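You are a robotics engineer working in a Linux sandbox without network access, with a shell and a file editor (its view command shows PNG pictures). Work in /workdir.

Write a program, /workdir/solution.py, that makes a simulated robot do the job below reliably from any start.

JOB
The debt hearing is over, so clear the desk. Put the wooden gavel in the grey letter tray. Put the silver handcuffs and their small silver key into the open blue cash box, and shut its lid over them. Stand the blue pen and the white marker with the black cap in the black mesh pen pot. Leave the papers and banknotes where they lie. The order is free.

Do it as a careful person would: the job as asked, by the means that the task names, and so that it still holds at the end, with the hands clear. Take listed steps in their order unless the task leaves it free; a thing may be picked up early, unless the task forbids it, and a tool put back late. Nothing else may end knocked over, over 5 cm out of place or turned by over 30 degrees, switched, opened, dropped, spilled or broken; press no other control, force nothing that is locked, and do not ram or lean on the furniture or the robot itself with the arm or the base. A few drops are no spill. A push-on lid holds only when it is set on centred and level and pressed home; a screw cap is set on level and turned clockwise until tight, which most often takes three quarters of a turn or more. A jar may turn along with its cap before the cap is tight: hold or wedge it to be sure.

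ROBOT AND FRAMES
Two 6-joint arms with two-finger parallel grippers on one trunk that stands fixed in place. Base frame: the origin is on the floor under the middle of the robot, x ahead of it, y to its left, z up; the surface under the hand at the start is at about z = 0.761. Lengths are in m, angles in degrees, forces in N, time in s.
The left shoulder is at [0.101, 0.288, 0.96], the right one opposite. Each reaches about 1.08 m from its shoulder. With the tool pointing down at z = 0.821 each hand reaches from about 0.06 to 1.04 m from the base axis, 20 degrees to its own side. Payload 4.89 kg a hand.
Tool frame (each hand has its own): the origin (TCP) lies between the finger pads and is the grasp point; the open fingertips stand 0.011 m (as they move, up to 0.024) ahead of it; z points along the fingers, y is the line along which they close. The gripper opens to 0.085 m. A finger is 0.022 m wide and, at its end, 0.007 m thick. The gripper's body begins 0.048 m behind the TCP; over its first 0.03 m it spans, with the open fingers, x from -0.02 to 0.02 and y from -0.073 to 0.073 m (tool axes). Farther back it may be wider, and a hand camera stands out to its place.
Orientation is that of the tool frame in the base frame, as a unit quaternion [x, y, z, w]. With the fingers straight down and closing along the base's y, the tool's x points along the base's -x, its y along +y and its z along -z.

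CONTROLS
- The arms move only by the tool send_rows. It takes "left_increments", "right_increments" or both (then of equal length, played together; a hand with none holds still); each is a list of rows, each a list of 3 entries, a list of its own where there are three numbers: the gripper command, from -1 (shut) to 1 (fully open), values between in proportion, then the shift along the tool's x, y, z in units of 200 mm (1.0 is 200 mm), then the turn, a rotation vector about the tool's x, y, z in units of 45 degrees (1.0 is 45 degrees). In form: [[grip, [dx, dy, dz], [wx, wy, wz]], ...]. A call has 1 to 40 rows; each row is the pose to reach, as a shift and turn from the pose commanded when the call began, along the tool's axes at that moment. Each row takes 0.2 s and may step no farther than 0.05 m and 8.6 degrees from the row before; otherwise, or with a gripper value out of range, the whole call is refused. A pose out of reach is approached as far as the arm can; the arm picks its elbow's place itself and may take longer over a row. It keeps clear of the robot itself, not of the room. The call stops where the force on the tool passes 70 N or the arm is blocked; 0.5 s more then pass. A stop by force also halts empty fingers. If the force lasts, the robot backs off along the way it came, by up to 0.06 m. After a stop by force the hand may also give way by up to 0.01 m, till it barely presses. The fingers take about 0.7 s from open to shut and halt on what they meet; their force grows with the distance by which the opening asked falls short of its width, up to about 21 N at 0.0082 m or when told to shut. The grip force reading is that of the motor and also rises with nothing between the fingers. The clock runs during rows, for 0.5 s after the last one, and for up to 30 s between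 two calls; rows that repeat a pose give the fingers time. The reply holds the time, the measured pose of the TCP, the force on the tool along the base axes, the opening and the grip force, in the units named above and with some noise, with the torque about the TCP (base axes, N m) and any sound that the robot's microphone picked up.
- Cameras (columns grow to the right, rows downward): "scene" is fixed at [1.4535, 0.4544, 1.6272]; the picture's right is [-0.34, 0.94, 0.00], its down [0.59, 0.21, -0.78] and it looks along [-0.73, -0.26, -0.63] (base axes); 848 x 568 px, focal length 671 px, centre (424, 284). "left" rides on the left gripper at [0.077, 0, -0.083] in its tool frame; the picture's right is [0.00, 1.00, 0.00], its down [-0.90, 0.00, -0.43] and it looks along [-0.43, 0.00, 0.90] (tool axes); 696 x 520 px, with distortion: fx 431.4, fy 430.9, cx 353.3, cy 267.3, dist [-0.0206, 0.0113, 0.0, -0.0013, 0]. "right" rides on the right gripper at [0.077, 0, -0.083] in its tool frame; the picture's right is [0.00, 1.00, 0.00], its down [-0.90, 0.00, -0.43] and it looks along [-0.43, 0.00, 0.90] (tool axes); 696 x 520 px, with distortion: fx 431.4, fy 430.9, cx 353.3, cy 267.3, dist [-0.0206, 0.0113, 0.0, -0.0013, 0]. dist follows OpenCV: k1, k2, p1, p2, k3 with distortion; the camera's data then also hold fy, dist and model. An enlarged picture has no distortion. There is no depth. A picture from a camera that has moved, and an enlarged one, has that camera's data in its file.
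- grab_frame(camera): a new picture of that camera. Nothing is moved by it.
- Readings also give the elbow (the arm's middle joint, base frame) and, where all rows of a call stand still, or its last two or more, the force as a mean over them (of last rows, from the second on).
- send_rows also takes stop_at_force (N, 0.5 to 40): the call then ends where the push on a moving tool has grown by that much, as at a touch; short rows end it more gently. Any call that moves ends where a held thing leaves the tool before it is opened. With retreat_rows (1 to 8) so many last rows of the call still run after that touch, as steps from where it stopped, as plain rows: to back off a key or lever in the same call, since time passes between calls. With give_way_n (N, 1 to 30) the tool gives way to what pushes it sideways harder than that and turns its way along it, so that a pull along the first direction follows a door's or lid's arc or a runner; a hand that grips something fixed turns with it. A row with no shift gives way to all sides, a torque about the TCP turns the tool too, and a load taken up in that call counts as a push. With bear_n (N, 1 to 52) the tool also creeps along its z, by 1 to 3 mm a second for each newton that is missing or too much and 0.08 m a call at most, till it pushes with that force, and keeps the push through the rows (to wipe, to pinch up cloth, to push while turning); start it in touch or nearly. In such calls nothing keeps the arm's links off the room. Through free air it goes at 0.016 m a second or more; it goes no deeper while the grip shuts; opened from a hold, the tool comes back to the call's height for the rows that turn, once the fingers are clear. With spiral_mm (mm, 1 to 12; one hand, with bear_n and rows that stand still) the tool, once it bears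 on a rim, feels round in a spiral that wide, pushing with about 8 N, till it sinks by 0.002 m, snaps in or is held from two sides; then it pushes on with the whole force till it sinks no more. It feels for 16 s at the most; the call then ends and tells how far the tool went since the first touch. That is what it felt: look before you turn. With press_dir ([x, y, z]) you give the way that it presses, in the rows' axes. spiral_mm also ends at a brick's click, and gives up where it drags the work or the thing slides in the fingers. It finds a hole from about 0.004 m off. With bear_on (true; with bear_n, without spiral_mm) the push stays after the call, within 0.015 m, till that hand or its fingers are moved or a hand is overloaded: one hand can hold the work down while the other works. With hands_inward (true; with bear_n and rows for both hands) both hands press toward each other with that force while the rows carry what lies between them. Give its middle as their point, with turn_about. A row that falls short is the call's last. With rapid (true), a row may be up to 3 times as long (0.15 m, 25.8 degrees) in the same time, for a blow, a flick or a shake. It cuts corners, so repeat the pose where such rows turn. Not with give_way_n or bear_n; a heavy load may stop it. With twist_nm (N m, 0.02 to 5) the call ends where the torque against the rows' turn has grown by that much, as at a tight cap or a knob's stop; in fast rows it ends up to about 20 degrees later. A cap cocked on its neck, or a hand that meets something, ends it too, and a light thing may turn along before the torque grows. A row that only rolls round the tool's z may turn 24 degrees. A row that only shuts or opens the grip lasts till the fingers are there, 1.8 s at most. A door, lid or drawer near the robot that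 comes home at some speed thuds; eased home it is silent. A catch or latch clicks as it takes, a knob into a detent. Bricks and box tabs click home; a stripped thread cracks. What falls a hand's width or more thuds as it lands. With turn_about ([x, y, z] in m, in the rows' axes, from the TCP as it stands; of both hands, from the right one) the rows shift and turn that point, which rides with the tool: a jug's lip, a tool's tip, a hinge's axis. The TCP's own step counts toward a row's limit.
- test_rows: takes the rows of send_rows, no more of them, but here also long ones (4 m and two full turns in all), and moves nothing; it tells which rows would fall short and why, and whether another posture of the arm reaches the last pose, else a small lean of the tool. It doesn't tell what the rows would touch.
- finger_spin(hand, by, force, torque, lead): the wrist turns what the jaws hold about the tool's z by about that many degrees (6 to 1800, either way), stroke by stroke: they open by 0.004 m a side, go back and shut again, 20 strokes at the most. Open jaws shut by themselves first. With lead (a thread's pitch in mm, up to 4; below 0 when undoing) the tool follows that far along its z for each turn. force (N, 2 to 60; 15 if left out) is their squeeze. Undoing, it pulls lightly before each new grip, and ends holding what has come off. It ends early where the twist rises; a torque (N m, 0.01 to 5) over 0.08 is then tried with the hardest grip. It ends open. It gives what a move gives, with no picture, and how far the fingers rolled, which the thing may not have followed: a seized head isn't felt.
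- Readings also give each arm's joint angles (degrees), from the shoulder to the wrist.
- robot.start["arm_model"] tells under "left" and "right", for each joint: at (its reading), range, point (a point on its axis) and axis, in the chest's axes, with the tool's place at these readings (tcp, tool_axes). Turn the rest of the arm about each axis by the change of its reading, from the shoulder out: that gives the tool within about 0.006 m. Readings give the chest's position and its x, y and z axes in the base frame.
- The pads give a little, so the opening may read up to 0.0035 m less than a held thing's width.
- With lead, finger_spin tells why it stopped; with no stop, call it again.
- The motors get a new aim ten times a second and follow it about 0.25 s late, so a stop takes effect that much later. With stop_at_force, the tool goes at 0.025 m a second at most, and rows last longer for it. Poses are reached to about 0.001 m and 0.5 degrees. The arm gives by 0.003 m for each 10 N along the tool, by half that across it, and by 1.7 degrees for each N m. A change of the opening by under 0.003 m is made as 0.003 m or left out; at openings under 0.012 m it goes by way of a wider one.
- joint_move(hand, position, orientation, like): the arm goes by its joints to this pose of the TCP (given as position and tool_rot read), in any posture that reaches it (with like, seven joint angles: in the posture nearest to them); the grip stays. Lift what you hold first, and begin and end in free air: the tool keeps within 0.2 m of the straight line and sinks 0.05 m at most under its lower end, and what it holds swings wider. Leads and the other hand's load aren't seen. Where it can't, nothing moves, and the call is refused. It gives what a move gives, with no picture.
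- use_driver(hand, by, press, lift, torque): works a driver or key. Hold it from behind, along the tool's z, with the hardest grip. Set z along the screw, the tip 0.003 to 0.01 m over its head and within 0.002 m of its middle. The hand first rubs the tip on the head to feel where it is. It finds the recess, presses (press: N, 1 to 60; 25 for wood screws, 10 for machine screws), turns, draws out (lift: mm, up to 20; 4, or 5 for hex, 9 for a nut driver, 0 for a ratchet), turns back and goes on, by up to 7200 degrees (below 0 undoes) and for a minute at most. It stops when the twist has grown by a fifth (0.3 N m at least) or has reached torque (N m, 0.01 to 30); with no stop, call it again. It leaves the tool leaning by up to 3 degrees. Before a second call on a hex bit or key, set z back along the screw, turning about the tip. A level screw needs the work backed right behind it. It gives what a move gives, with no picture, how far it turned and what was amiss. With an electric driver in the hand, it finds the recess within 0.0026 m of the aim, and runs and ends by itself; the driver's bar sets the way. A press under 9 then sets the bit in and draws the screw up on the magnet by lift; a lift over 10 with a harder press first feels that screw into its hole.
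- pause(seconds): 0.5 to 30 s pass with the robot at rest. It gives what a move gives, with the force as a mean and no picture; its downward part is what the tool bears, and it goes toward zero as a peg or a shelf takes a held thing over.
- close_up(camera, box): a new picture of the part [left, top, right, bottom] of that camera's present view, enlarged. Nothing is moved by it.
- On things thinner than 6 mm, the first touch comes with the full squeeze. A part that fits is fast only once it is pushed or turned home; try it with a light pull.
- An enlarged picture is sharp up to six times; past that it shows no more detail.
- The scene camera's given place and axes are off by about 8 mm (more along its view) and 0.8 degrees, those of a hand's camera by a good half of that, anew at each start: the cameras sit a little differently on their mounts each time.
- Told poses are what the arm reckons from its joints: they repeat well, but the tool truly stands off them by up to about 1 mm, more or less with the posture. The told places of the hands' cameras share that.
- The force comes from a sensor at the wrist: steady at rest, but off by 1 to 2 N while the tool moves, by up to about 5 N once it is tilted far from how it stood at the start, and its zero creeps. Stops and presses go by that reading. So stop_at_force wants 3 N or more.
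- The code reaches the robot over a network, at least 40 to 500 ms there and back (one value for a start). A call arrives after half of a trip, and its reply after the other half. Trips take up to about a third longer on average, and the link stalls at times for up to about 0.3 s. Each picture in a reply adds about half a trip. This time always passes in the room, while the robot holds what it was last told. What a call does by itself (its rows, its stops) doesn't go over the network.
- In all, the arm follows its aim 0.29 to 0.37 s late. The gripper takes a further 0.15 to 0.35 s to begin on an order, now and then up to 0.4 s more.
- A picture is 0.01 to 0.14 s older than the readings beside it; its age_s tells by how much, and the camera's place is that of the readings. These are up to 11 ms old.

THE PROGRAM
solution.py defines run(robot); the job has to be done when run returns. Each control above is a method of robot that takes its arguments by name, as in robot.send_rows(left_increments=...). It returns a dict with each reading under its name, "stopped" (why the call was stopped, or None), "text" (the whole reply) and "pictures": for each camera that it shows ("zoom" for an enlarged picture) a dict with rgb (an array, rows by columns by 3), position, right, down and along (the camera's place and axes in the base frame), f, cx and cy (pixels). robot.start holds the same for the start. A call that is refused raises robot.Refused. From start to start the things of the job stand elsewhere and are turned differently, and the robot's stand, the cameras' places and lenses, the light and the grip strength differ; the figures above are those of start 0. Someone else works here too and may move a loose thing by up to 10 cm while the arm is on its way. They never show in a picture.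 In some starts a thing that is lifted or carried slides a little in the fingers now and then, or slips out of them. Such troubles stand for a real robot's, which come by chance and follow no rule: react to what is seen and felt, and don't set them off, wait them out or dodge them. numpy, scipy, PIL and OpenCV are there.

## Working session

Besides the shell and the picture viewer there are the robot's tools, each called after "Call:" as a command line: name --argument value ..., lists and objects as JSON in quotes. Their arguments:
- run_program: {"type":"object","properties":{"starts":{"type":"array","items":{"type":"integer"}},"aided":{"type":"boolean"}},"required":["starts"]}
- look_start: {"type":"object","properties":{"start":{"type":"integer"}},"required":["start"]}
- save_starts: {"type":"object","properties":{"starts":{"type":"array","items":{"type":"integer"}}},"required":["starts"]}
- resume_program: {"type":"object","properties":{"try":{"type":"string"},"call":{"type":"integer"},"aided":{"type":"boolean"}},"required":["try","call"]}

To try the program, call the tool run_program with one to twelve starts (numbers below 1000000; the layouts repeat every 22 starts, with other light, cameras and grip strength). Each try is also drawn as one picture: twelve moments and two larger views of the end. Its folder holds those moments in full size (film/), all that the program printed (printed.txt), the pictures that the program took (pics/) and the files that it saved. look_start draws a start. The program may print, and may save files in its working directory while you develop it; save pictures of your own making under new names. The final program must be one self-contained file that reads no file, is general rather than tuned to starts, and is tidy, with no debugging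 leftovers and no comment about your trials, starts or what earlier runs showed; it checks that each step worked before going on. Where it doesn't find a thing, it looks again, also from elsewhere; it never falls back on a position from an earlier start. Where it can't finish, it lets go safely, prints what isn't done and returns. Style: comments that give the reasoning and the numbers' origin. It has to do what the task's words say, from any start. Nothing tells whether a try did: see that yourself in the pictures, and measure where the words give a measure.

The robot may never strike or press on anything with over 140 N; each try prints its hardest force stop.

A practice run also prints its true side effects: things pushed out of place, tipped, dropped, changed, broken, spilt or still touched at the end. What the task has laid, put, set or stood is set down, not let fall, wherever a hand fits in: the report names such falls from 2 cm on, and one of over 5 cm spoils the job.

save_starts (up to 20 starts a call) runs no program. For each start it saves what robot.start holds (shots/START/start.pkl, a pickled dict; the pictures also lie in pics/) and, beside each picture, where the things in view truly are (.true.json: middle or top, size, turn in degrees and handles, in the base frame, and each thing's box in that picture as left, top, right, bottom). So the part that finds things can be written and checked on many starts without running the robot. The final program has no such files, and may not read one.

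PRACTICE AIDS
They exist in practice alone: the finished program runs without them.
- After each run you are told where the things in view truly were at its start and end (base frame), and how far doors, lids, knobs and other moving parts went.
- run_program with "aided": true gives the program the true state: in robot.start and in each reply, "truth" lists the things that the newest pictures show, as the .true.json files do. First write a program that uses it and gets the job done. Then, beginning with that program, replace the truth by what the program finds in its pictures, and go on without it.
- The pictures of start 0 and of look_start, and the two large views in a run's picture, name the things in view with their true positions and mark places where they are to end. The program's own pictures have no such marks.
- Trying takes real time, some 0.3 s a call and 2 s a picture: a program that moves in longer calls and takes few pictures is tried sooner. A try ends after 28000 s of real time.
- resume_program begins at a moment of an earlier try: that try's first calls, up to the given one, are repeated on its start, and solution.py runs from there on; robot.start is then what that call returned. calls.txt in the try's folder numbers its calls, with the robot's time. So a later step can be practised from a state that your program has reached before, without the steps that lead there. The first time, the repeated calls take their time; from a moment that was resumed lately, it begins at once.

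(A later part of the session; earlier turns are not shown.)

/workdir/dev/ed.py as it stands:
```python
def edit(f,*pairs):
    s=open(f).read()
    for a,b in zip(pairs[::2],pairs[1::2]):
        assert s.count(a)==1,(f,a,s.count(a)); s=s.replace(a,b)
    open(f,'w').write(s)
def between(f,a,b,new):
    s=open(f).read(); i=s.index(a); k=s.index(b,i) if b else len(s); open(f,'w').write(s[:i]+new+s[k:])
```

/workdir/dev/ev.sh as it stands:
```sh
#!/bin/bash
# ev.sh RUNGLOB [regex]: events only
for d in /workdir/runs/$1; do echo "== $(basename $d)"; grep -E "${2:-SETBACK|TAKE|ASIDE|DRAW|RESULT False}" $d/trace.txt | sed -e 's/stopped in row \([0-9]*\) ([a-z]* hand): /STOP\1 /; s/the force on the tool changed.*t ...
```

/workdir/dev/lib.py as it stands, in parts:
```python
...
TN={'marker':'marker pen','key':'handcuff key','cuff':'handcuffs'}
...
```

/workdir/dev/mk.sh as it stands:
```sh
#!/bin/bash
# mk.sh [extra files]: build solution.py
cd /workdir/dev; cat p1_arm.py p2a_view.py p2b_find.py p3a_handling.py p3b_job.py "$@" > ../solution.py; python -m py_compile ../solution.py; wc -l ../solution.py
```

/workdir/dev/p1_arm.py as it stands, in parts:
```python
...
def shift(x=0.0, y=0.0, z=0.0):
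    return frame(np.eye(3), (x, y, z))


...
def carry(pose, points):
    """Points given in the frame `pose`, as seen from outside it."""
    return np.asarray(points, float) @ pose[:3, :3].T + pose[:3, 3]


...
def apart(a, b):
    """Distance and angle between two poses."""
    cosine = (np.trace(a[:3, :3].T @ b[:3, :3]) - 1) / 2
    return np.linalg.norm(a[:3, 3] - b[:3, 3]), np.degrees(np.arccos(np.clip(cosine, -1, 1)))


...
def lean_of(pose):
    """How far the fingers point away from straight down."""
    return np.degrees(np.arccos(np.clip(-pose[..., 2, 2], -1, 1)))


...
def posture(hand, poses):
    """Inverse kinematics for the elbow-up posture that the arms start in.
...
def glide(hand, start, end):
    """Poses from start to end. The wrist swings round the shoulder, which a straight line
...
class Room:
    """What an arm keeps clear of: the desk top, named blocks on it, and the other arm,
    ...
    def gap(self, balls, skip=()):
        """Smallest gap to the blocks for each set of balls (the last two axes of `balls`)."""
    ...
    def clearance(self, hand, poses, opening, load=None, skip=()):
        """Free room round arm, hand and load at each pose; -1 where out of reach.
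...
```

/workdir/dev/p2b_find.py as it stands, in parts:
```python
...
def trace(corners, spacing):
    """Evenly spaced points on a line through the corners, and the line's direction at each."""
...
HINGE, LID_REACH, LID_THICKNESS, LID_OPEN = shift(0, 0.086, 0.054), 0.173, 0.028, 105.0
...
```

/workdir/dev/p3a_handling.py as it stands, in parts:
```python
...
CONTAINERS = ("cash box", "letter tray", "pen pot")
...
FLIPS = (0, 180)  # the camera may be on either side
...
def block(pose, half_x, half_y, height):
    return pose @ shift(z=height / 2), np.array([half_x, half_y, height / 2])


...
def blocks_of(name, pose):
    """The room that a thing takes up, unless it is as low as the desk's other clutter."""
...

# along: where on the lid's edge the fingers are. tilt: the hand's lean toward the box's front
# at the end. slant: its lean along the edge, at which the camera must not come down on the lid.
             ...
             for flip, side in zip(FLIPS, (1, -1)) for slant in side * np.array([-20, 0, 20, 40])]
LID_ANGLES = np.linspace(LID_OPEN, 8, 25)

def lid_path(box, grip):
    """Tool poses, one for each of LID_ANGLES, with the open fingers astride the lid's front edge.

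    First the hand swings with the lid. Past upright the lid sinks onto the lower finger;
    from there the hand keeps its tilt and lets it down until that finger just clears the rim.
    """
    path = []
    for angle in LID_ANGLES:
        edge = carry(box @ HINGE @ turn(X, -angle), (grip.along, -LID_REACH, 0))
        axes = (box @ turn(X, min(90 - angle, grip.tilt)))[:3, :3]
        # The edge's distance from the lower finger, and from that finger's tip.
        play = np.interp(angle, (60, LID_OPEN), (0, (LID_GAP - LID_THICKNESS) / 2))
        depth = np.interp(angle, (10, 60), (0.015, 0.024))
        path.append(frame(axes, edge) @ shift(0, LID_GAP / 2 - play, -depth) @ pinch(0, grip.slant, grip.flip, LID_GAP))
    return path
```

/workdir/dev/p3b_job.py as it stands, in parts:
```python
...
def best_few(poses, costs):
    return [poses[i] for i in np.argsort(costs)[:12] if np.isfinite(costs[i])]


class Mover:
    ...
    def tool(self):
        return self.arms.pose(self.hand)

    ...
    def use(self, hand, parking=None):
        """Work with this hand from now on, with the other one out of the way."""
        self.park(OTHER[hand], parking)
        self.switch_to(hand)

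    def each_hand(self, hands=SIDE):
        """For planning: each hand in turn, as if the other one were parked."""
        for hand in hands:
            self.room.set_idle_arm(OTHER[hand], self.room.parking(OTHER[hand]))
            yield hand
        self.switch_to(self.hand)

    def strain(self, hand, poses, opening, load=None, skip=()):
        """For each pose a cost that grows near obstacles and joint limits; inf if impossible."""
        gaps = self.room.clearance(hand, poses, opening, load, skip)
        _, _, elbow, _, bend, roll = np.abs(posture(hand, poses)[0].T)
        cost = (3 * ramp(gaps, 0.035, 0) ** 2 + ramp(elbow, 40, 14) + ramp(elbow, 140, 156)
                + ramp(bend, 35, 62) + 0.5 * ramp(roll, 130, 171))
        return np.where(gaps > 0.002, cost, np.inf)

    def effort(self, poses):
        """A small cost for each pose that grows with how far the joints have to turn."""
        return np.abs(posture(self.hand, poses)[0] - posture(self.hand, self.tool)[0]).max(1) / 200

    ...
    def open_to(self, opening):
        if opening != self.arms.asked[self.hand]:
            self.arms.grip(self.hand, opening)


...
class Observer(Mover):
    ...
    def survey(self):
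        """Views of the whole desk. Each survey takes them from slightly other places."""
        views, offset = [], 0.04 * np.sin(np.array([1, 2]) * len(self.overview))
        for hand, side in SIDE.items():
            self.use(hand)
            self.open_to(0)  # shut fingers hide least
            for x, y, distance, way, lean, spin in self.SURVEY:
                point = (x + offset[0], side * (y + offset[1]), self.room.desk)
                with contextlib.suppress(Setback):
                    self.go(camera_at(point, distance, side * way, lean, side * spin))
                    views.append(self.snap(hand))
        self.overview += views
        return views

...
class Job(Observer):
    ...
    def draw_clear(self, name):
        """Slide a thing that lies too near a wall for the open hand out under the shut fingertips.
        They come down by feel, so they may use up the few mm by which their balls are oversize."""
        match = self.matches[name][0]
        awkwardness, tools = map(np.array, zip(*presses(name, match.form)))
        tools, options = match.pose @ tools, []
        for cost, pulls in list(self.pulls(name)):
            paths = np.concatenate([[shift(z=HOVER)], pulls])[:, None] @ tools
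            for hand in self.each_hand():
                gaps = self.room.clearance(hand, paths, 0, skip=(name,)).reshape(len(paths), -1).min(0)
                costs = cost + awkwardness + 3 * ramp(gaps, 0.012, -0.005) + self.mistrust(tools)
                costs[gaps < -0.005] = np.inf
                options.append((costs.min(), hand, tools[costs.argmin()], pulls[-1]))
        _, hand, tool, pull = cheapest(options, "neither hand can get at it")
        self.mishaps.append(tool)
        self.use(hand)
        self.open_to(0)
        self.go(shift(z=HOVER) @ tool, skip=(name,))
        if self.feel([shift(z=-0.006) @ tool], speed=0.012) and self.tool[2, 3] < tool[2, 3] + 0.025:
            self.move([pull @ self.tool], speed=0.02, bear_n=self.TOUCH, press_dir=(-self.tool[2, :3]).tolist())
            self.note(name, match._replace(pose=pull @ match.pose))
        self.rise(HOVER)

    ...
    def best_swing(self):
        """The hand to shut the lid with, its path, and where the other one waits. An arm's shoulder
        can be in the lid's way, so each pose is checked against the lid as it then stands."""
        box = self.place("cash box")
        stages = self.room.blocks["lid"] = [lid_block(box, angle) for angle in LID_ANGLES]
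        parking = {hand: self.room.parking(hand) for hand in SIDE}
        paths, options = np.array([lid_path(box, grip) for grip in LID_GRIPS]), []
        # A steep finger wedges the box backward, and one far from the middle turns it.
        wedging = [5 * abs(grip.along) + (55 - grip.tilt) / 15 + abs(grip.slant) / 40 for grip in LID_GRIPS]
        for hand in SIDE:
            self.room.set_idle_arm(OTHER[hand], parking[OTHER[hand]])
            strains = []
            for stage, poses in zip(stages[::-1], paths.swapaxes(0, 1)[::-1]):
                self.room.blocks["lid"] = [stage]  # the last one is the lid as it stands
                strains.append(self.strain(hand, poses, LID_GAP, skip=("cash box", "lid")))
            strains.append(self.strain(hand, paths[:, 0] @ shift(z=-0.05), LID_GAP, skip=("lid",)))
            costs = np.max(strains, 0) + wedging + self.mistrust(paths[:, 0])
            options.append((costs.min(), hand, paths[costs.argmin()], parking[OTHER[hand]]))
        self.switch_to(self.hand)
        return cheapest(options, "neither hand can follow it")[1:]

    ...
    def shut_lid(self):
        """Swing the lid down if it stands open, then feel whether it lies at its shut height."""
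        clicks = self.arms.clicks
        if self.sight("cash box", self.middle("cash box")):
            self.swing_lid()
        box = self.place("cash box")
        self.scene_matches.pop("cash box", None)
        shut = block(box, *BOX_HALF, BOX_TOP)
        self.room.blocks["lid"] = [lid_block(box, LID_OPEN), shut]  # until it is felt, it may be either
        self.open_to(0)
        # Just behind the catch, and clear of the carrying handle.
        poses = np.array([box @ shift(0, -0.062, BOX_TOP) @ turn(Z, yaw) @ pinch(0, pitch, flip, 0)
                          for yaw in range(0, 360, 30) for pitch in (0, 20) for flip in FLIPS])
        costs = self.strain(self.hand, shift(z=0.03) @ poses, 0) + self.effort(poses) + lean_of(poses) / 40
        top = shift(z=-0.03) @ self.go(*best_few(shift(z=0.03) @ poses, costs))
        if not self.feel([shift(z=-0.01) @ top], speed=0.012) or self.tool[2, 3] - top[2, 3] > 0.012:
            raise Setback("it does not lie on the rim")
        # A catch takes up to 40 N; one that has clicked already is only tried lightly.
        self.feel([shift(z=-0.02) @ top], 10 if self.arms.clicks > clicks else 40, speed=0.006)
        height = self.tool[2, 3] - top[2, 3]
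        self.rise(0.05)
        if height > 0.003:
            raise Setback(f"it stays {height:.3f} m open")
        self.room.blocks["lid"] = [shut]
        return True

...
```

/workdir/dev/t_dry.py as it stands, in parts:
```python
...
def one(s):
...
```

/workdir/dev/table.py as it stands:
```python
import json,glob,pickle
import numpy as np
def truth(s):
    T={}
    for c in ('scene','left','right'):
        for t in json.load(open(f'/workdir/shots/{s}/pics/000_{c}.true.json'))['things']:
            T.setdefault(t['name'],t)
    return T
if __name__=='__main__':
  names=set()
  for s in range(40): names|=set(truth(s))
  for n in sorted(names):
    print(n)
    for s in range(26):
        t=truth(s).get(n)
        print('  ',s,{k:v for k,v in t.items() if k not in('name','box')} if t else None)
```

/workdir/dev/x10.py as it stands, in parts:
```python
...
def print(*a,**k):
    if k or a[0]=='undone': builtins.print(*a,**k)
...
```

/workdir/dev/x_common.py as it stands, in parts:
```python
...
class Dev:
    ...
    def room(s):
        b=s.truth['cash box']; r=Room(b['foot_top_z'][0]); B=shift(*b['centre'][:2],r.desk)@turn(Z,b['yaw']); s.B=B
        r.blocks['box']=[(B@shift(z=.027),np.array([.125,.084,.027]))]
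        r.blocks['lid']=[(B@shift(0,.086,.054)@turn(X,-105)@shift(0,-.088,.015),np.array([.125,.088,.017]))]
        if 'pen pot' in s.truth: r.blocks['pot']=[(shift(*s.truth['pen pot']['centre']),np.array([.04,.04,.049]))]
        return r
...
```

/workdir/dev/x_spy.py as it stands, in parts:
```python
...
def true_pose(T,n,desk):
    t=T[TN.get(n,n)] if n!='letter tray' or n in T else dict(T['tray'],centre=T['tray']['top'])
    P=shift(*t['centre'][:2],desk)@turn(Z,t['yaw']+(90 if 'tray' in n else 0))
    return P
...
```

```bash
cd /workdir/dev; cat > t_mix.py <<'E'
"""dry runs on made-up layouts: containers turned at random and shifted"""
import t_dry
from t_dry import *
real=t_dry.truth
def mixed(s):
    rng=np.random.default_rng(t_dry.seed*1000+s%22); s%=22
    T0={**(real(s+22) if s<18 else {}),**real(s)}
    while True:
        T={k:dict(v) for k,v in T0.items()}; room=Room(.761)
        if 'letter tray' not in T: T['letter tray']=dict(T['tray'],centre=T['tray']['top'])
        ok=True
        for n in ('gavel','marker','pen','cash box','letter tray','pen pot','key'):
            t=T[TN.get(n,n)]
            if n in CONTAINERS or n=='key': t['centre']=np.add(t['centre'],[*rng.uniform(-.04,.04,2),0]); t['yaw']=rng.uniform(-180,180)
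            P=true_pose(T,n,.761); B=blocks_of(n,P)
            pts=np.array([[*carry(p,h*c)[:2],z,0] for bl in (B.values() if B else [[block(P,.03,.03,.01)]]) for p,h in bl for c in itertools.product((-1,0,1),repeat=3) for z in (.77,.97)])
            if n in CONTAINERS or n=='key': ok&=room.gap(pts[None])[0]>.03 and pts[:,0].min()>.2 and pts[:,0].max()<.8 and (n!='key' or all(apart(P,true_pose(T,c,.761))[0]>.17 for c in CONTAINERS[:2]))
            room.blocks.update(B)
        if ok: return T
t_dry.truth=mixed; t_dry.amp=0.0
def go(a):
    t_dry.seed,s=a; T=mixed(s)
    return '%d '%a[0]+one(s)+' box %.2f %.2f %d'%(*T['cash box']['centre'][:2],T['cash box']['yaw'])
if __name__=='__main__':
    from multiprocessing import Pool
    with Pool(2) as p:
        for l in p.imap(go,eval(sys.argv[1])): print(l,flush=True)
E
timeout 570 python t_mix.py "[(a,s) for a in (1,2,3) for s in range(22)]" > dry1.txt; wc -l dry1.txt; grep -E "\[|!|>.*>.*>" dry1.txt
```

```text
66 dry1.txt
1 0 gl kl hl(f2 p0>24 pull0) [lid swing_lid/best_swing/cheapest: neither hand can follo] ml pl 390s 12s box 0.43 0.46 61
1 16 gr kl hr(f2 p0>0 pull0) > hl(f2 p0>0 pull0) Ll mr pr 446s 61s box 0.39 0.34 175
3 9 gr kr ! hr(f2 p0>12 pull0) Ll mr pr 370s 15s box 0.51 0.07 113
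3 18 gr kr hl(f2 p0>24 pull0) [lid go: there is no clear way ] mr pr 386s 33s box 0.41 0.24 -100
```

```bash
cd /workdir/dev; cat > /tmp/e4.py <<'E'
import sys; sys.path.insert(0,'/workdir/dev')
from ed import *
between('p3a_handling.py',"# along: where on the lid's edge",'LID_ANGLES =','''# along: where on the lid's edge the fingers are. first and tilt: the hand's lean toward the box's
# front at the start and at the end. slant: its lean along the edge, which is less to the camera's side.
LidGrip = collections.namedtuple("LidGrip", "along first tilt slant flip")
LID_GRIPS = [LidGrip(along, first, tilt, slant, flip)
             for along in (-0.09, -0.04, 0.04, 0.09) for first in (90 - LID_OPEN, 8) for tilt in (55, 45, 35)
             for flip, side in zip(FLIPS, (1, -1)) for slant in side * np.array([-20, 0, 20, 40])]
''')
edit('p3a_handling.py','min(90 - angle, grip.tilt)','np.clip(90 - angle, grip.first, grip.tilt)')
f='p3b_job.py'
edit(f,'''        wedging = [5 * abs(grip.along) + (55 - grip.tilt) / 15 + abs(grip.slant) / 40 for grip in LID_GRIPS]
''','''        awkwardness = [5 * abs(grip.along) + (55 - grip.tilt) / 15 + abs(grip.slant) / 40 + 2 * (grip.first > 0)
                       for grip in LID_GRIPS]
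''','+ wedging +','+ awkwardness +',
'''        self.open_to(0)
        # Just behind the catch''','''        # Just behind the catch''',
'''        costs = self.strain(self.hand, shift(z=0.03) @ poses, 0) + self.effort(poses) + lean_of(poses) / 40
        top = shift(z=-0.03) @ self.go(*best_few(shift(z=0.03) @ poses, costs))
''','''        costs = {hand: self.strain(hand, shift(z=0.03) @ poses, 0) + lean_of(poses) / 40 + 3 * (hand != self.hand)
                 for hand in self.each_hand()}
        self.use(min(costs, key=lambda hand: costs[hand].min()))
        self.open_to(0)
        top = shift(z=-0.03) @ self.go(*best_few(shift(z=0.03) @ poses, costs[self.hand] + self.effort(poses)))
''')
E
python /tmp/e4.py; ./mk.sh; python t_mix.py "[(1,0),(3,18)]"
```

```text
1787 ../solution.py
1 0 gl kl hl(f2 p0>24 pull0) Ll ml pl 421s 12s box 0.43 0.46 61
3 18 gr kr hl(f2 p0>24 pull0) [lid go: there is no clear way ] mr pr 386s 33s box 0.41 0.24 -100
```

```bash
cd /workdir/dev; cat > t_dbg.py <<'E'
from t_mix import *
g=Dry.go
def go2(s,*P,**k):
    try: return g(s,*P,**k)
    except NoWay:
        print(s.hand,len(P),s.tool[:3,3].round(3),posture(s.hand,s.tool)[:2],s.room.clearance(s.hand,s.tool,0))
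        for p in P[:2]:
            path=np.array([s.tool]+glide(s.hand,s.tool,p)); print(s.room.clearance(s.hand,path,0).round(3)); print(posture(s.hand,path)[0][::3].round())
        raise
Dry.go=go2
print(go((3,18)))
E
python t_dbg.py
```

```text
right 12 [0.311 0.226 0.95 ] (array([[ 72.09306235,  35.16899635, 102.49368482,  51.04959088,
        -46.12722979, -34.80589004]]), array([ True])) [0.038975]
[ 0.039  0.032  0.028  0.012 -0.    -0.009 -0.011 -0.008  0.002  0.019
  0.028]
[[ 72.  35. 102.  51. -46. -35.]
 [ 67.  33.  95.  63. -32. -31.]
 [ 63.  33.  87.  74. -18. -28.]
 [ 58.  36.  78.  86.  -5. -24.]]
[ 0.039  0.032  0.027  0.012 -0.    -0.009 -0.011 -0.008  0.002  0.019
  0.028]
[[ 72.  35. 102.  51. -46. -35.]
 [ 67.  33.  95.  63. -32. -40.]
 [ 63.  33.  87.  74. -18. -46.]
 [ 58.  36.  78.  86.  -5. -51.]]
3 18 gr kr hl(f2 p0>24 pull0) [lid go2/go: there is no clear way ] mr pr 386s 33s box 0.41 0.24 -100
```

```bash
cd /workdir/dev; sed -i 's/t\[.centre.\]))>.004/t["centre"]))>(.0015 if k in CONTAINERS else .004)/' x_spy.py; grep -c "0015" x_spy.py; ./mk.sh x_spy.py
```

```text
1
1855 ../solution.py
```

Call:
run_program --starts '[2000,2003,2006,2008,2010,2014]' --aided true

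```text
start 2000: the program ran to its end; ended at 598 s after 266 calls; force stops 0; side effects: none; picture: runs/023_start2000/film.png
truly, at the start (base frame, m): gavel middle [0.955, 0.026, 0.779], turned -109.0 degrees; tray top [0.467, -0.289, 0.759], turned -90.0 degrees; handcuffs middle [0.839, 0.099, 0.76], turned -86.0 degrees; cash box middle [0.344, 0.337, 0.782], turned -172.0 degrees; handcuff key middle [0.544, 0.077, 0.757], turned -120.0 degrees; cash box lid middle [0.362, 0.208, 0.889], turned to 105.0 degrees (shut 0.0, open 105.0); pen middle [0.798, -0.345, 0.76], turned 6.0 degrees; pen pot middle [0.428, 0.042, 0.804], turned 35.0 degrees; marker pen middle [0.77, -0.219, 0.764], turned 27.0 degrees; letter tray middle [0.467, -0.289, 0.788], turned -90.0 degrees; signed letter middle [0.807, -0.033, 0.756], its own corners [[0.765, 0.089, 0.756], [0.678, -0.031, 0.755], [0.848, -0.154, 0.755], [0.935, -0.034, 0.756]], 100% lying open
truly, at the end (base frame, m): gavel middle [0.474, -0.29, 0.783], turned -29.0 degrees; tray top [0.467, -0.289, 0.759], turned -90.0 degrees; cash box middle [0.344, 0.337, 0.782], turned -172.0 degrees; cash box lid middle [0.344, 0.339, 0.832], turned to -0.0 degrees (shut 0.0, open 105.0); pen middle [0.428, 0.035, 0.827], turned -85.0 degrees; pen pot middle [0.429, 0.039, 0.804], turned 35.0 degrees; marker pen middle [0.43, 0.021, 0.825], turned -91.0 degrees
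truly, parts that move: cash box lid turns from 0 (shut) to 105 (open) degrees: 105 at the start, -0 to 105 on the way, -0 at the end; chain swivel turns from 0 (shut) to 180 (open) degrees: -5.5 at the start, -41.2 to 55.1 on the way, 55.1 at the end; chain link turns from 0 (shut) to 100 (open) degrees: 2.7 at the start, 2.7 to 2.7 on the way, 2.7 at the end; left cuff bow turns from 0 (shut) to 110 (open) degrees: 0 at the start, 0 to 0 on the way, 0 at the end; chain link turns from 0 (shut) to 100 (open) degrees: -2 at the start, -2 to -2 on the way, -2 at the end; left release lever slides from 0 (shut) to 3 (open) mm: -0 at the start, -0 to -0 on the way, -0 at the end; chain link turns from 0 (shut) to 100 (open) degrees: 1.8 at the start, 1.8 to 1.9 on the way, 1.9 at the end; right cuff bow turns from 0 (shut) to 110 (open) degrees: 0 at the start, 0 to 0.1 on the way, -0 at the end
undone [] t 598.0 calls 266

start 2003: the program ran to its end; ended at 677 s after 396 calls; force stops 0; side effects: none; picture: runs/023_start2003/film.png
truly, at the start (base frame, m): gavel middle [0.993, 0.017, 0.779], turned -111.0 degrees; tray top [0.523, -0.51, 0.759], turned -111.0 degrees; handcuffs middle [0.879, 0.094, 0.759], turned -88.0 degrees; cash box middle [0.508, 0.51, 0.781], turned -86.0 degrees; handcuff key middle [0.575, 0.015, 0.756], turned -61.0 degrees; cash box lid middle [0.637, 0.52, 0.889], turned to 105.0 degrees (shut 0.0, open 105.0); pen middle [0.776, -0.243, 0.76], turned -69.0 degrees; pen pot middle [0.512, -0.09, 0.804], turned 104.0 degrees; marker pen middle [0.909, -0.201, 0.764], turned 0.0 degrees
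truly, at the end (base frame, m): gavel middle [0.525, -0.509, 0.783], turned -49.0 degrees; tray top [0.523, -0.51, 0.759], turned -111.0 degrees; cash box middle [0.508, 0.51, 0.781], turned -86.0 degrees; cash box lid middle [0.505, 0.51, 0.831], turned to -0.0 degrees (shut 0.0, open 105.0); pen middle [0.518, -0.096, 0.817], turned 96.0 degrees; pen pot middle [0.512, -0.091, 0.804], turned 104.0 degrees; marker pen middle [0.507, -0.109, 0.825], turned 76.0 degrees
truly, parts that move: cash box lid turns from 0 (shut) to 105 (open) degrees: 105 at the start, -0 to 105 on the way, -0 at the end; chain link turns from 0 (shut) to 100 (open) degrees: 2.7 at the start, 2.7 to 2.7 on the way, 2.7 at the end; chain link turns from 0 (shut) to 100 (open) degrees: -2 at the start, -2 to -2 on the way, -2 at the end; left cuff bow turns from 0 (shut) to 110 (open) degrees: 0 at the start, -0.1 to 0 on the way, 0 at the end; chain link turns from 0 (shut) to 100 (open) degrees: 1.8 at the start, 1.8 to 1.9 on the way, 1.9 at the end; chain swivel turns from 0 (shut) to 180 (open) degrees: -5.5 at the start, -129.4 to -5.5 on the way, -129 at the end; right cuff turns from 0 (shut) to 180 (open) degrees: -1 at the start, -1 to 166.8 on the way, 143.8 at the end; right cuff bow turns from 0 (shut) to 110 (open) degrees: 0 at the start, 0 to 0 on the way, -0 at the end
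key: stopped in row 18 (left hand): the held thing left the tool
marker: stopped in row 5 (right hand): the held thing left the tool
marker: stopped in row 5 (right hand): the held thing left the tool
marker: stopped in row 5 (right hand): the held thing left the tool
pen: stopped in row 5 (right hand): the held thing left the tool
undone [] t 677.1 calls 396

start 2006: the program ran to its end; ended at 480 s after 245 calls; force stops 0; side effects: none; picture: runs/023_start2006/film.png
truly, at the start (base frame, m): gavel middle [0.934, -0.02, 0.791], turned -116.0 degrees; tray top [0.361, -0.342, 0.77], turned -25.0 degrees; handcuffs middle [0.827, 0.066, 0.771], turned -93.0 degrees; cash box middle [0.497, 0.507, 0.793], turned -80.0 degrees; handcuff key middle [0.503, 0.083, 0.768], turned -157.0 degrees; cash box lid middle [0.625, 0.53, 0.901], turned to 105.0 degrees (shut 0.0, open 105.0); pen middle [0.695, -0.228, 0.771], turned -4.0 degrees; pen pot middle [0.476, -0.07, 0.815], turned -31.0 degrees; marker pen middle [0.636, -0.343, 0.776], turned -94.0 degrees; highlighter middle [0.773, 0.317, 0.775], turned -18.0 degrees
truly, at the end (base frame, m): gavel middle [0.361, -0.341, 0.794], turned -143.0 degrees; tray top [0.361, -0.342, 0.771], turned -25.0 degrees; cash box middle [0.497, 0.507, 0.793], turned -80.0 degrees; cash box lid middle [0.495, 0.507, 0.843], turned to -0.0 degrees (shut 0.0, open 105.0); pen middle [0.482, -0.07, 0.829], turned -19.0 degrees; pen pot middle [0.475, -0.072, 0.815], turned -30.0 degrees; marker pen middle [0.475, -0.087, 0.834], turned 38.0 degrees
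truly, parts that move: cash box lid turns from 0 (shut) to 105 (open) degrees: 105 at the start, -0 to 105 on the way, -0 at the end; left cuff bow turns from 0 (shut) to 110 (open) degrees: 0 at the start, 0 to 0 on the way, 0 at the end; chain swivel turns from 0 (shut) to 180 (open) degrees: -5.5 at the start, -114.2 to -5.5 on the way, -113.4 at the end; chain link turns from 0 (shut) to 100 (open) degrees: 2.7 at the start, -37.3 to 2.7 on the way, -37.3 at the end; left release lever slides from 0 (shut) to 3 (open) mm: -0 at the start, -0 to -0 on the way, -0 at the end; chain swivel turns from 0 (shut) to 100 (open) degrees: 2.2 at the start, -23.7 to 2.2 on the way, -23.6 at the end; chain link turns from 0 (shut) to 100 (open) degrees: 1.8 at the start, 1.8 to 1.9 on the way, 1.9 at the end; right cuff bow turns from 0 (shut) to 110 (open) degrees: 0 at the start, 0 to 0 on the way, -0 at the end
undone [] t 479.6 calls 245

start 2008: the program ran to its end; ended at 602 s after 303 calls; force stops 0; side effects: none; picture: runs/023_start2008/film.png
truly, at the start (base frame, m): gavel middle [1.0, -0.051, 0.776], turned -112.0 degrees; tray top [0.554, -0.369, 0.756], turned 7.0 degrees; handcuffs middle [0.887, 0.027, 0.757], turned -89.0 degrees; cash box middle [0.426, 0.401, 0.779], turned -108.0 degrees; handcuff key middle [0.433, 0.024, 0.754], turned 89.0 degrees; cash box lid middle [0.55, 0.361, 0.886], turned to 105.0 degrees (shut 0.0, open 105.0); pen middle [0.818, -0.377, 0.757], turned -27.0 degrees; pen pot middle [0.584, 0.158, 0.801], turned 128.0 degrees; marker pen middle [0.933, -0.264, 0.761], turned 11.0 degrees
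truly, at the end (base frame, m): gavel middle [0.553, -0.359, 0.78], turned 69.0 degrees; tray top [0.554, -0.369, 0.756], turned 7.0 degrees; cash box middle [0.426, 0.401, 0.779], turned -108.0 degrees; cash box lid middle [0.424, 0.402, 0.829], turned to -0.0 degrees (shut 0.0, open 105.0); pen middle [0.585, 0.169, 0.815], turned 150.0 degrees; pen pot middle [0.586, 0.157, 0.801], turned 128.0 degrees; marker pen middle [0.594, 0.155, 0.817], turned -159.0 degrees
truly, parts that move: cash box lid turns from 0 (shut) to 105 (open) degrees: 105 at the start, -0 to 105 on the way, -0 at the end; chain swivel turns from 0 (shut) to 180 (open) degrees: -5.5 at the start, -120.2 to -5.5 on the way, -120.2 at the end; left release lever slides from 0 (shut) to 3 (open) mm: -0 at the start, -0 to -0 on the way, -0 at the end; chain link turns from 0 (shut) to 100 (open) degrees: 1.8 at the start, 1.8 to 1.8 on the way, 1.8 at the end; chain swivel turns from 0 (shut) to 100 (open) degrees: 2.2 at the start, 2.2 to 17.6 on the way, 16.2 at the end; chain link turns from 0 (shut) to 100 (open) degrees: -2 at the start, -2 to -2 on the way, -2 at the end; chain link turns from 0 (shut) to 100 (open) degrees: 2.7 at the start, 2.7 to 2.7 on the way, 2.7 at the end; right cuff turns from 0 (shut) to 180 (open) degrees: -1 at the start, -1 to 134.4 on the way, 98.6 at the end
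gavel: things are no longer where they were seen
pen: stopped in row 29 (right hand): the held thing left the tool
undone [] t 602.3 calls 303

start 2010: the program ran to its end; ended at 660 s after 358 calls; force stops 0; side effects: none; picture: runs/023_start2010/film.png
truly, at the start (base frame, m): gavel middle [0.989, -0.19, 0.787], turned -117.0 degrees; tray top [0.435, -0.401, 0.766], turned 30.0 degrees; handcuffs middle [0.885, -0.101, 0.767], turned -95.0 degrees; cash box middle [0.639, 0.16, 0.789], turned 75.0 degrees; handcuff key middle [0.667, -0.129, 0.764], turned 137.0 degrees; cash box lid middle [0.513, 0.194, 0.897], turned to 105.0 degrees (shut 0.0, open 105.0); pen middle [0.84, -0.523, 0.767], turned -3.0 degrees; pen pot middle [0.434, -0.08, 0.811], turned 36.0 degrees; marker pen middle [0.755, -0.434, 0.772], turned 5.0 degrees; letter tray middle [0.435, -0.401, 0.795], turned 30.0 degrees
truly, at the end (base frame, m): gavel middle [0.44, -0.403, 0.79], turned -33.0 degrees; tray top [0.435, -0.401, 0.767], turned 30.0 degrees; cash box middle [0.639, 0.16, 0.789], turned 75.0 degrees; cash box lid middle [0.641, 0.16, 0.839], turned to -0.0 degrees (shut 0.0, open 105.0); pen middle [0.436, -0.085, 0.834], turned 99.0 degrees; pen pot middle [0.434, -0.082, 0.811], turned 36.0 degrees; marker pen middle [0.439, -0.101, 0.832], turned 88.0 degrees
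truly, parts that move: cash box lid turns from 0 (shut) to 105 (open) degrees: 105 at the start, -0 to 105 on the way, -0 at the end; chain link turns from 0 (shut) to 100 (open) degrees: 2.7 at the start, 2.7 to 2.7 on the way, 2.7 at the end; chain link turns from 0 (shut) to 100 (open) degrees: -2 at the start, -2 to -2 on the way, -2 at the end; chain link turns from 0 (shut) to 100 (open) degrees: 1.8 at the start, 1.8 to 1.9 on the way, 1.9 at the end; right release lever slides from 0 (shut) to 3 (open) mm: -0 at the start, -0 to -0 on the way, -0 at the end; chain swivel turns from 0 (shut) to 100 (open) degrees: 2.2 at the start, 2.2 to 2.2 on the way, 2.2 at the end; left cuff bow turns from 0 (shut) to 110 (open) degrees: 0 at the start, 0 to 0 on the way, 0 at the end; right cuff turns from 0 (shut) to 180 (open) degrees: -1 at the start, -1 to 138 on the way, 123.9 at the end
marker: things are no longer where they were seen
undone [] t 660.2 calls 358

start 2014: the program ran to its end; ended at 457 s after 245 calls; force stops 0; side effects: none; picture: runs/023_start2014/film.png
truly, at the start (base frame, m): gavel middle [0.996, -0.125, 0.778], turned -114.0 degrees; tray top [0.483, -0.586, 0.758], turned 144.0 degrees; handcuffs middle [0.886, -0.043, 0.758], turned -91.0 degrees; cash box middle [0.566, 0.367, 0.78], turned -105.0 degrees; handcuff key middle [0.524, 0.102, 0.756], turned -28.0 degrees; cash box lid middle [0.691, 0.333, 0.888], turned to 105.0 degrees (shut 0.0, open 105.0); pen middle [0.793, -0.459, 0.759], turned -18.0 degrees; pen pot middle [0.575, -0.164, 0.803], turned -89.0 degrees; marker pen middle [0.87, -0.325, 0.763], turned 3.0 degrees
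truly, at the end (base frame, m): gavel middle [0.486, -0.584, 0.782], turned 26.0 degrees; tray top [0.483, -0.586, 0.758], turned 144.0 degrees; handcuffs middle [0.562, 0.398, 0.769], turned 70.0 degrees; cash box middle [0.566, 0.367, 0.78], turned -105.0 degrees; handcuff key middle [0.525, 0.298, 0.76], turned -109.0 degrees; cash box lid middle [0.564, 0.368, 0.83], turned to -0.0 degrees (shut 0.0, open 105.0); pen middle [0.567, -0.163, 0.817], turned 47.0 degrees; pen pot middle [0.574, -0.164, 0.803], turned -89.0 degrees; marker pen middle [0.571, -0.181, 0.823], turned 43.0 degrees
truly, parts that move: cash box lid turns from 0 (shut) to 105 (open) degrees: 105 at the start, -0 to 105 on the way, -0 at the end; chain link turns from 0 (shut) to 100 (open) degrees: -2 at the start, -2 to -2 on the way, -2 at the end; chain link turns from 0 (shut) to 100 (open) degrees: 1.8 at the start, 1.8 to 1.8 on the way, 1.8 at the end; chain link turns from 0 (shut) to 100 (open) degrees: 2.7 at the start, 2.7 to 2.7 on the way, 2.7 at the end; chain swivel turns from 0 (shut) to 100 (open) degrees: 2.2 at the start, 2.2 to 2.2 on the way, 2.2 at the end; right cuff turns from 0 (shut) to 180 (open) degrees: -1 at the start, -1 to 159 on the way, 155.7 at the end; right cuff bow turns from 0 (shut) to 110 (open) degrees: 0 at the start, 0 to 0 on the way, 0 at the end; chain link turns from 0 (shut) to 100 (open) degrees: 2.7 at the start, 1.8 to 2.7 on the way, 2.7 at the end
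undone [] t 456.7 calls 245
```

```bash
cd /workdir/dev; grep -B7 -A2 "marker SETBACK" ../runs/023_start2003/trace.txt | grep -v "FIND\|SCORE" | sed -e 's/stopped in row \([0-9]*\) ([a-z]* hand): /STOP\1 /; s/the force on the tool changed.*tool got/touch/; s/; the commanded pose is now the measured one//; s/, / /g' | cut -c1-125; ./ev.sh 023_start2008 'gavel (SCORE gavel|FIND gavel|TAKE|SETB)' 130; ./ev.sh 023_start2010 'marker +(SCORE marker|truth marker|TAKE|SETB)' 130 | head -5
```

```text
224 marker r t428 [0.8633 -0.2004 0.7858] w 0.0319 F [0.1 -1.4 -0.8] 4.0  
225 marker r t430 [0.8631 -0.2003 0.7803] w 0.0319 F [0.5 -1.5 -0.7] 4.0 STOP7 touch 
226 marker r t431 [0.8631 -0.2003 0.7813] w 0.0319 F [-0.2 -1.5 -1.4]   
227 marker r t433 [0.8631 -0.2003 0.7813] w 0.02 F [-0.1 -1.6 -1.1]   
228 marker r t434 [0.8631 -0.2003 0.7813] w 0.0168 F [-0.1 -1.7 -1.1]   
229 marker r t436 [0.8631 -0.2003 0.7814] w 0.0168 F [-0.1 -1.4 -1.2]   
230 marker r t438 [0.864 -0.2002 0.8258] w 0.0 F [0.3 -1.2 -1.8]  STOP5 the held thing left the tool 
230 marker SETBACK STOP5 the held thing left the tool clear_away/take/take/move
231 marker r t439 [0.864 -0.2 0.8861] w 0.0 F [0.3 -1.4 -1.4]   
233 marker r t443 [0.4731 -0.1082 1.0403] w 0.0 F [0.4 -1.2 -0.6]   
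--
250 marker r t465 [0.8695 -0.1977 0.78] w 0.0319 F [-0.2 -1.2 -0.4] 4.0 STOP7 touch 
251 marker r t466 [0.8693 -0.1977 0.7809] w 0.0319 F [0.0 -0.8 -0.8]   
252 marker r t467 [0.8693 -0.1977 0.781] w 0.02 F [0.1 -1.0 -0.7]   
253 marker r t468 [0.8693 -0.1978 0.781] w 0.0168 F [0.0 -0.8 -0.7]   
254 marker r t470 [0.8692 -0.1977 0.781] w 0.0168 F [-0.3 -0.8 -0.8]   
255 marker r t472 [0.8694 -0.1979 0.8258] w 0.0 F [0.2 -1.3 -1.4]  STOP5 the held thing left the tool 
255 marker   truth marker pen [0.897 -0.199 0.764] -1.0 18 
255 marker SETBACK STOP5 the held thing left the tool clear_away/take/take/move
256 marker r t474 [0.8688 -0.198 0.886] w 0.0 F [0.7 -1.0 -1.2]   
258 marker r t476 [0.5636 -0.0889 0.9491] w 0.0 F [0.0 0.2 -0.7]   
--
275 marker r t498 [0.8436 -0.1987 0.7853] w 0.0319 F [0.9 -2.7 -2.1] 4.0  
276 marker r t500 [0.8438 -0.1986 0.7793] w 0.0319 F [1.2 -2.5 -1.4] 4.0 STOP7 touch 
277 marker r t501 [0.8437 -0.1985 0.7801] w 0.0319 F [1.0 -2.8 -2.5]   
278 marker r t502 [0.8437 -0.1985 0.7801] w 0.02 F [1.0 -2.6 -2.3]   
279 marker r t503 [0.8437 -0.1985 0.7802] w 0.0168 F [1.3 -2.5 -2.4]   
280 marker r t505 [0.8436 -0.1985 0.7802] w 0.0168 F [0.9 -2.6 -2.3]   
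281 marker r t506 [0.8443 -0.198 0.8249] w 0.0 F [0.5 -2.5 -2.9]  STOP5 the held thing left the tool 
281 marker SETBACK STOP5 the held thing left the tool clear_away/take/take/move
282 marker r t509 [0.844 -0.1979 0.8845] w 0.0 F [1.1 -2.1 -2.4]   
284 marker r t512 [0.4248 -0.0453 0.9322] w 0.0 F [0.6 -1.8 -1.3]   
== 023_start2008
44 gavel FIND gavel r 2 (1.002 -0.047 y-111 s1.14 f0) (1.001 -0.054 y-113 s0.98 f1) true [1.0 -0.051 0.776] -112.0 0.6s
44 gavel TAKE gavel right (1.002 -0.047 y-111 s1.14 f0) lean 48 [-0.063 -0.005  0.04 ] z 0.7919
49 gavel SCORE gavel r 0.47
49 gavel SETBACK things are no longer where they were seen clear_away/take/take
57 gavel FIND gavel r 2 (1.000 -0.048 y-112 s1.10 f0) (0.998 -0.054 y-111 s1.09 f0) true [1.0 -0.051 0.776] -112.0 0.6s
57 gavel TAKE gavel right (1.000 -0.048 y-112 s1.10 f0) lean 48 [-0.063 -0.005  0.04 ] z 0.7919
78 gavel FIND gavel r 1 (0.570 -0.336 y-107 s1.14 f1) (0.565 -0.357 y75 s1.11 f0) true [0.553 -0.359 0.78] 69.0 0.2s
== 023_start2010
167 marker TAKE marker right (0.755 -0.434 y4 s1.32 f0) lean 28 [ 0.043 -0.     0.027] z 0.7889
170 marker   truth marker pen [0.784 -0.392 0.77] 12.0 54 
172 marker SCORE marker r 0.09
172 marker SETBACK things are no longer where they were seen clear_away/take/take
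```

```bash
cd /workdir/dev; cat > t_slips.py <<'E'
import glob,re,collections,sys
S=collections.defaultdict(list); per=[]
for d in sorted(glob.glob('/workdir/runs/0[12][0-9]_*/trace.txt')):
    run=int(d.split('/')[3][:3])
    if run<17 or run in (20,22): continue
    L=open(d).read().split('\n'); row=[]
    for i,l in enumerate(L):
        m=re.match(r'\d+ (\w+) TAKE \w+ \w+ \(.*\) lean (\d+) \[ ?(-?)',l)
        if not m: continue
        W=[];res='?'
        for k in L[i+1:]:
            w=re.search(r' w (\S+) F',k)
            if w and float(w[1])>0: W.append(float(w[1]))
            if ' SET ' in k and res=='?': res='ok'; 
            if 'SETBACK' in k:
                res=('lift' if 'take/move' in k else 'way') if 'left the tool' in k else None; break
            if res=='ok' and ('FIND' in k and ' s ' not in k): W=W[:-4]; break
        if res in('ok','lift','way'):
            S[m[1],m[2] if m[1] in('pen','marker','key') else '',m[3] if m[1] in('pen','marker') else ''].append((res,min(W))); row.append(m[1][0]+{'ok':'','lift':'^','way':'~'}[res])
    if len(row)>5 and re.search('[~^]',''.join(row)): per.append(d.split('/')[3][9:]+':'+''.join(row))
for k in sorted(S): print(k,dict(collections.Counter(r for r,w in S[k])),{r:sorted({w for q,w in S[k] if q==r})[::2] for r in('ok','lift')} if k[0]=='marker' else '')
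print(*per)
E
python t_slips.py
```

```text
('gavel', '', '') {'ok': 41} 
('handcuffs', '', '') {'ok': 38} 
('key', '22', '') {'ok': 28, 'lift': 1, 'way': 1} 
('key', '24', '') {'ok': 12, 'way': 2} 
('marker', '15', '') {'ok': 5} {'ok': [0.02], 'lift': []}
('marker', '15', '-') {'ok': 1, 'lift': 1} {'ok': [0.0168], 'lift': [0.0168]}
('marker', '28', '') {'way': 2, 'ok': 14, 'lift': 1} {'ok': [0.0177, 0.0199, 0.0201], 'lift': [0.02]}
('marker', '28', '-') {'ok': 18, 'lift': 1} {'ok': [0.0166, 0.0168], 'lift': [0.0168]}
('marker', '42', '-') {'lift': 1} {'ok': [], 'lift': [0.0168]}
('pen', '15', '') {'ok': 5} 
('pen', '28', '') {'ok': 16, 'way': 1} 
('pen', '28', '-') {'ok': 12, 'way': 1} 
('pen', '42', '') {'ok': 5, 'way': 1, 'lift': 1} 
52:gkhm~mp 230:gk^khmp 241:gkhmp~p 1010:gkk~khm^mp 1014:gk~khmp 1020:gkhm~mp~p 2003:ggk~khm^m^m^mp^p 2008:gkhmp~p
```

```bash
cd /workdir/runs; grep -h -B3 "SETBACK.*left the tool" 01[5-9]*/trace.txt 02[0-3]*/trace.txt | grep -E "left the tool" | sed -e 's/stopped in row \([0-9]*\) ([a-z]* hand): /row\1 /; s/; the commanded pose is now the measured one//; s/the held thing left the tool//; s/F \[.*\]//' | paste - - | awk '{print $2,$5,$6,$7,$10,$NF}' | sed 's/clear_away.//' | sort | column -c 200
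```

```text
bash: column: command not found
```

```bash
cd /workdir/dev; cat > t_slips2.py <<'E'
import glob,re,numpy as np
for d in sorted(glob.glob('/workdir/runs/0[12][0-9]_*/trace.txt')):
    run=int(d.split('/')[3][:3])
    if run<11 or run in (13,16): continue
    L=open(d).read().split('\n'); out=[]; P=[]
    for i,l in enumerate(L):
        m=re.match(r'\d+ (\w+) [lr] t(\d+) (\[.*?\]) w (\S+)',l)
        if ' TAKE ' in l: P=[]
        if not m: continue
        P.append((int(m[2]),np.array(eval(m[3]))))
        if 'left the tool' in l:
            k=int(np.argmin([p[2] for t,p in P[:8]])); k=max(j for j in range(len(P)) if np.linalg.norm(P[j][1]-P[k][1])<.004)
            out.append('%s dt%d far%.0f up%.0f%s'%(m[1][:3],P[-1][0]-P[k][0],100*np.linalg.norm((P[-1][1]-P[k][1])[:2]),100*(P[-1][1]-P[k][1])[2],' SET' if 'set_down' in ''.join(L[i:i+8]) else ''))
    if out: print(d.split('/')[3].replace('_start',':'),' | '.join(out))
E
python t_slips2.py
```

```text
014:110 key dt6 far1 up7 | key dt24 far8 up0 | mar dt111 far62 up6
014:115 key dt0 far0 up0 | key dt64 far1 up8
014:128 key dt5 far0 up5
014:16 key dt22 far2 up3 | mar dt132 far52 up5
015:0 han dt10 far6 up22 | han dt9 far8 up23 | han dt28 far45 up8
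015:5 han dt8 far15 up20
015:6 mar dt2 far0 up5
017:52 mar dt7 far19 up18
018:230 key dt2 far0 up4
018:241 pen dt11 far44 up20
019:1010 key dt7 far31 up7 | mar dt1 far0 up4
019:1014 key dt7 far22 up6
019:1020 mar dt4 far0 up14 | pen dt6 far24 up11
020:1024 han dt15 far27 up35 | mar dt6 far13 up19 | pen dt4 far4 up10
020:1027 key dt8 far38 up10 | key dt8 far9 up6 | mar dt6 far17 up19
020:1031 key dt5 far10 up7 | key dt2 far0 up5 | key dt13 far27 up1 SET
022:1029 key dt1 far0 up2
022:1031 pen dt1 far0 up4 | pen dt5 far1 up5
023:2003 key dt6 far33 up7 | mar dt2 far0 up4 | mar dt2 far0 up4 | mar dt1 far0 up4 | pen dt2 far0 up4
023:2008 pen dt10 far56 up22
```

```bash
cd /workdir/dev; cat > t_stand3.py <<'E'
"""dry runs with the robot's stand shifted"""
import t_dry
from t_dry import *
real=t_dry.truth
def moved(s):
    rng=np.random.default_rng(t_dry.seed*1000+s%22); s%=22
    T={k:dict(v) for k,v in {**(real(s+22) if s<18 else {}),**real(s)}.items()}
    if 'letter tray' not in T: T['letter tray']=dict(T['tray'],centre=T['tray']['top'])
    g=T['gavel']['centre']; d=np.array([rng.uniform(.92,1.05)-g[0],np.clip(g[1]+rng.uniform(-.14,.14),-.23,.11)-g[1],0])
    for t in T.values():
        if 'centre' in t: t['centre']=t['centre']+d
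    return T
t_dry.truth=moved; t_dry.amp=0.0
def go(a):
    t_dry.seed,s=a; T=moved(s)
    return '%d '%a[0]+one(s)+' box %.2f %.2f %d gavel %.2f %.2f'%(*T['cash box']['centre'][:2],T['cash box']['yaw'],*T['gavel']['centre'][:2])
if __name__=='__main__':
    from multiprocessing import Pool
    with Pool(2) as p:
        for l in p.imap(go,eval(sys.argv[1])): print(l,flush=True)
E
python - <<'E'
from table import truth
import numpy as np
for s in range(18):
    d=np.subtract(truth(s+22)['gavel']['centre'],truth(s)['gavel']['centre'])
    if np.abs(d[:2]).max()>.002: print(s,d.round(3),truth(s+22)['gavel']['yaw']-truth(s)['gavel']['yaw'])
E
timeout 560 python t_stand3.py "[(a,s) for a in (1,2,3) for s in range(22)]" > dry1.txt; wc -l dry1.txt; grep -E "\[|>.*>.*>|p[1-9][0-9]>|pull[1-9]" dry1.txt
```

```text
66 dry1.txt
2 2 [gavel draw_clear/cheapest: neither hand can get a] kr hl(f2 p0>24 pull0) Ll mr pr 341s 32s box 0.65 0.42 82 gavel 1.04 0.11
2 7 gr kl hl(f2 p10>34 pull0) Ll mr pr 401s 16s box 0.59 0.35 85 gavel 1.02 -0.09
2 8 gr kr hr(f2 p10>33 pull0) Ll mr pr 411s 15s box 0.69 0.21 75 gavel 1.04 -0.14
2 11 gr kr hr(f2 p16>28 pull0) Ll mr pr 414s 14s box 0.62 0.20 51 gavel 1.02 -0.07
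2 12 gr kr hr(f2 p0>12 pull0) [lid go: there is no clear way ] mr pr 365s 28s box 0.52 0.26 -105 gavel 0.95 -0.23
2 14 ! gr kl hl(f2 p10>34 pull0) Ll mr pr 430s 38s box 0.55 0.48 27 gavel 1.04 -0.02
2 17 ! gr kl hl(f2 p10>46 pull0) Ll mr pr 427s 33s box 0.60 0.45 -151 gavel 1.04 -0.05
3 8 ! gr kr hl(f2 p10>34 pull0) Ll mr pr 436s 35s box 0.68 0.29 75 gavel 1.03 -0.06
3 12 gr kr hr(f2 p0>12 pull0) [lid go: there is no clear way ] mr pr 390s 29s box 0.51 0.30 -105 gavel 0.94 -0.19
```

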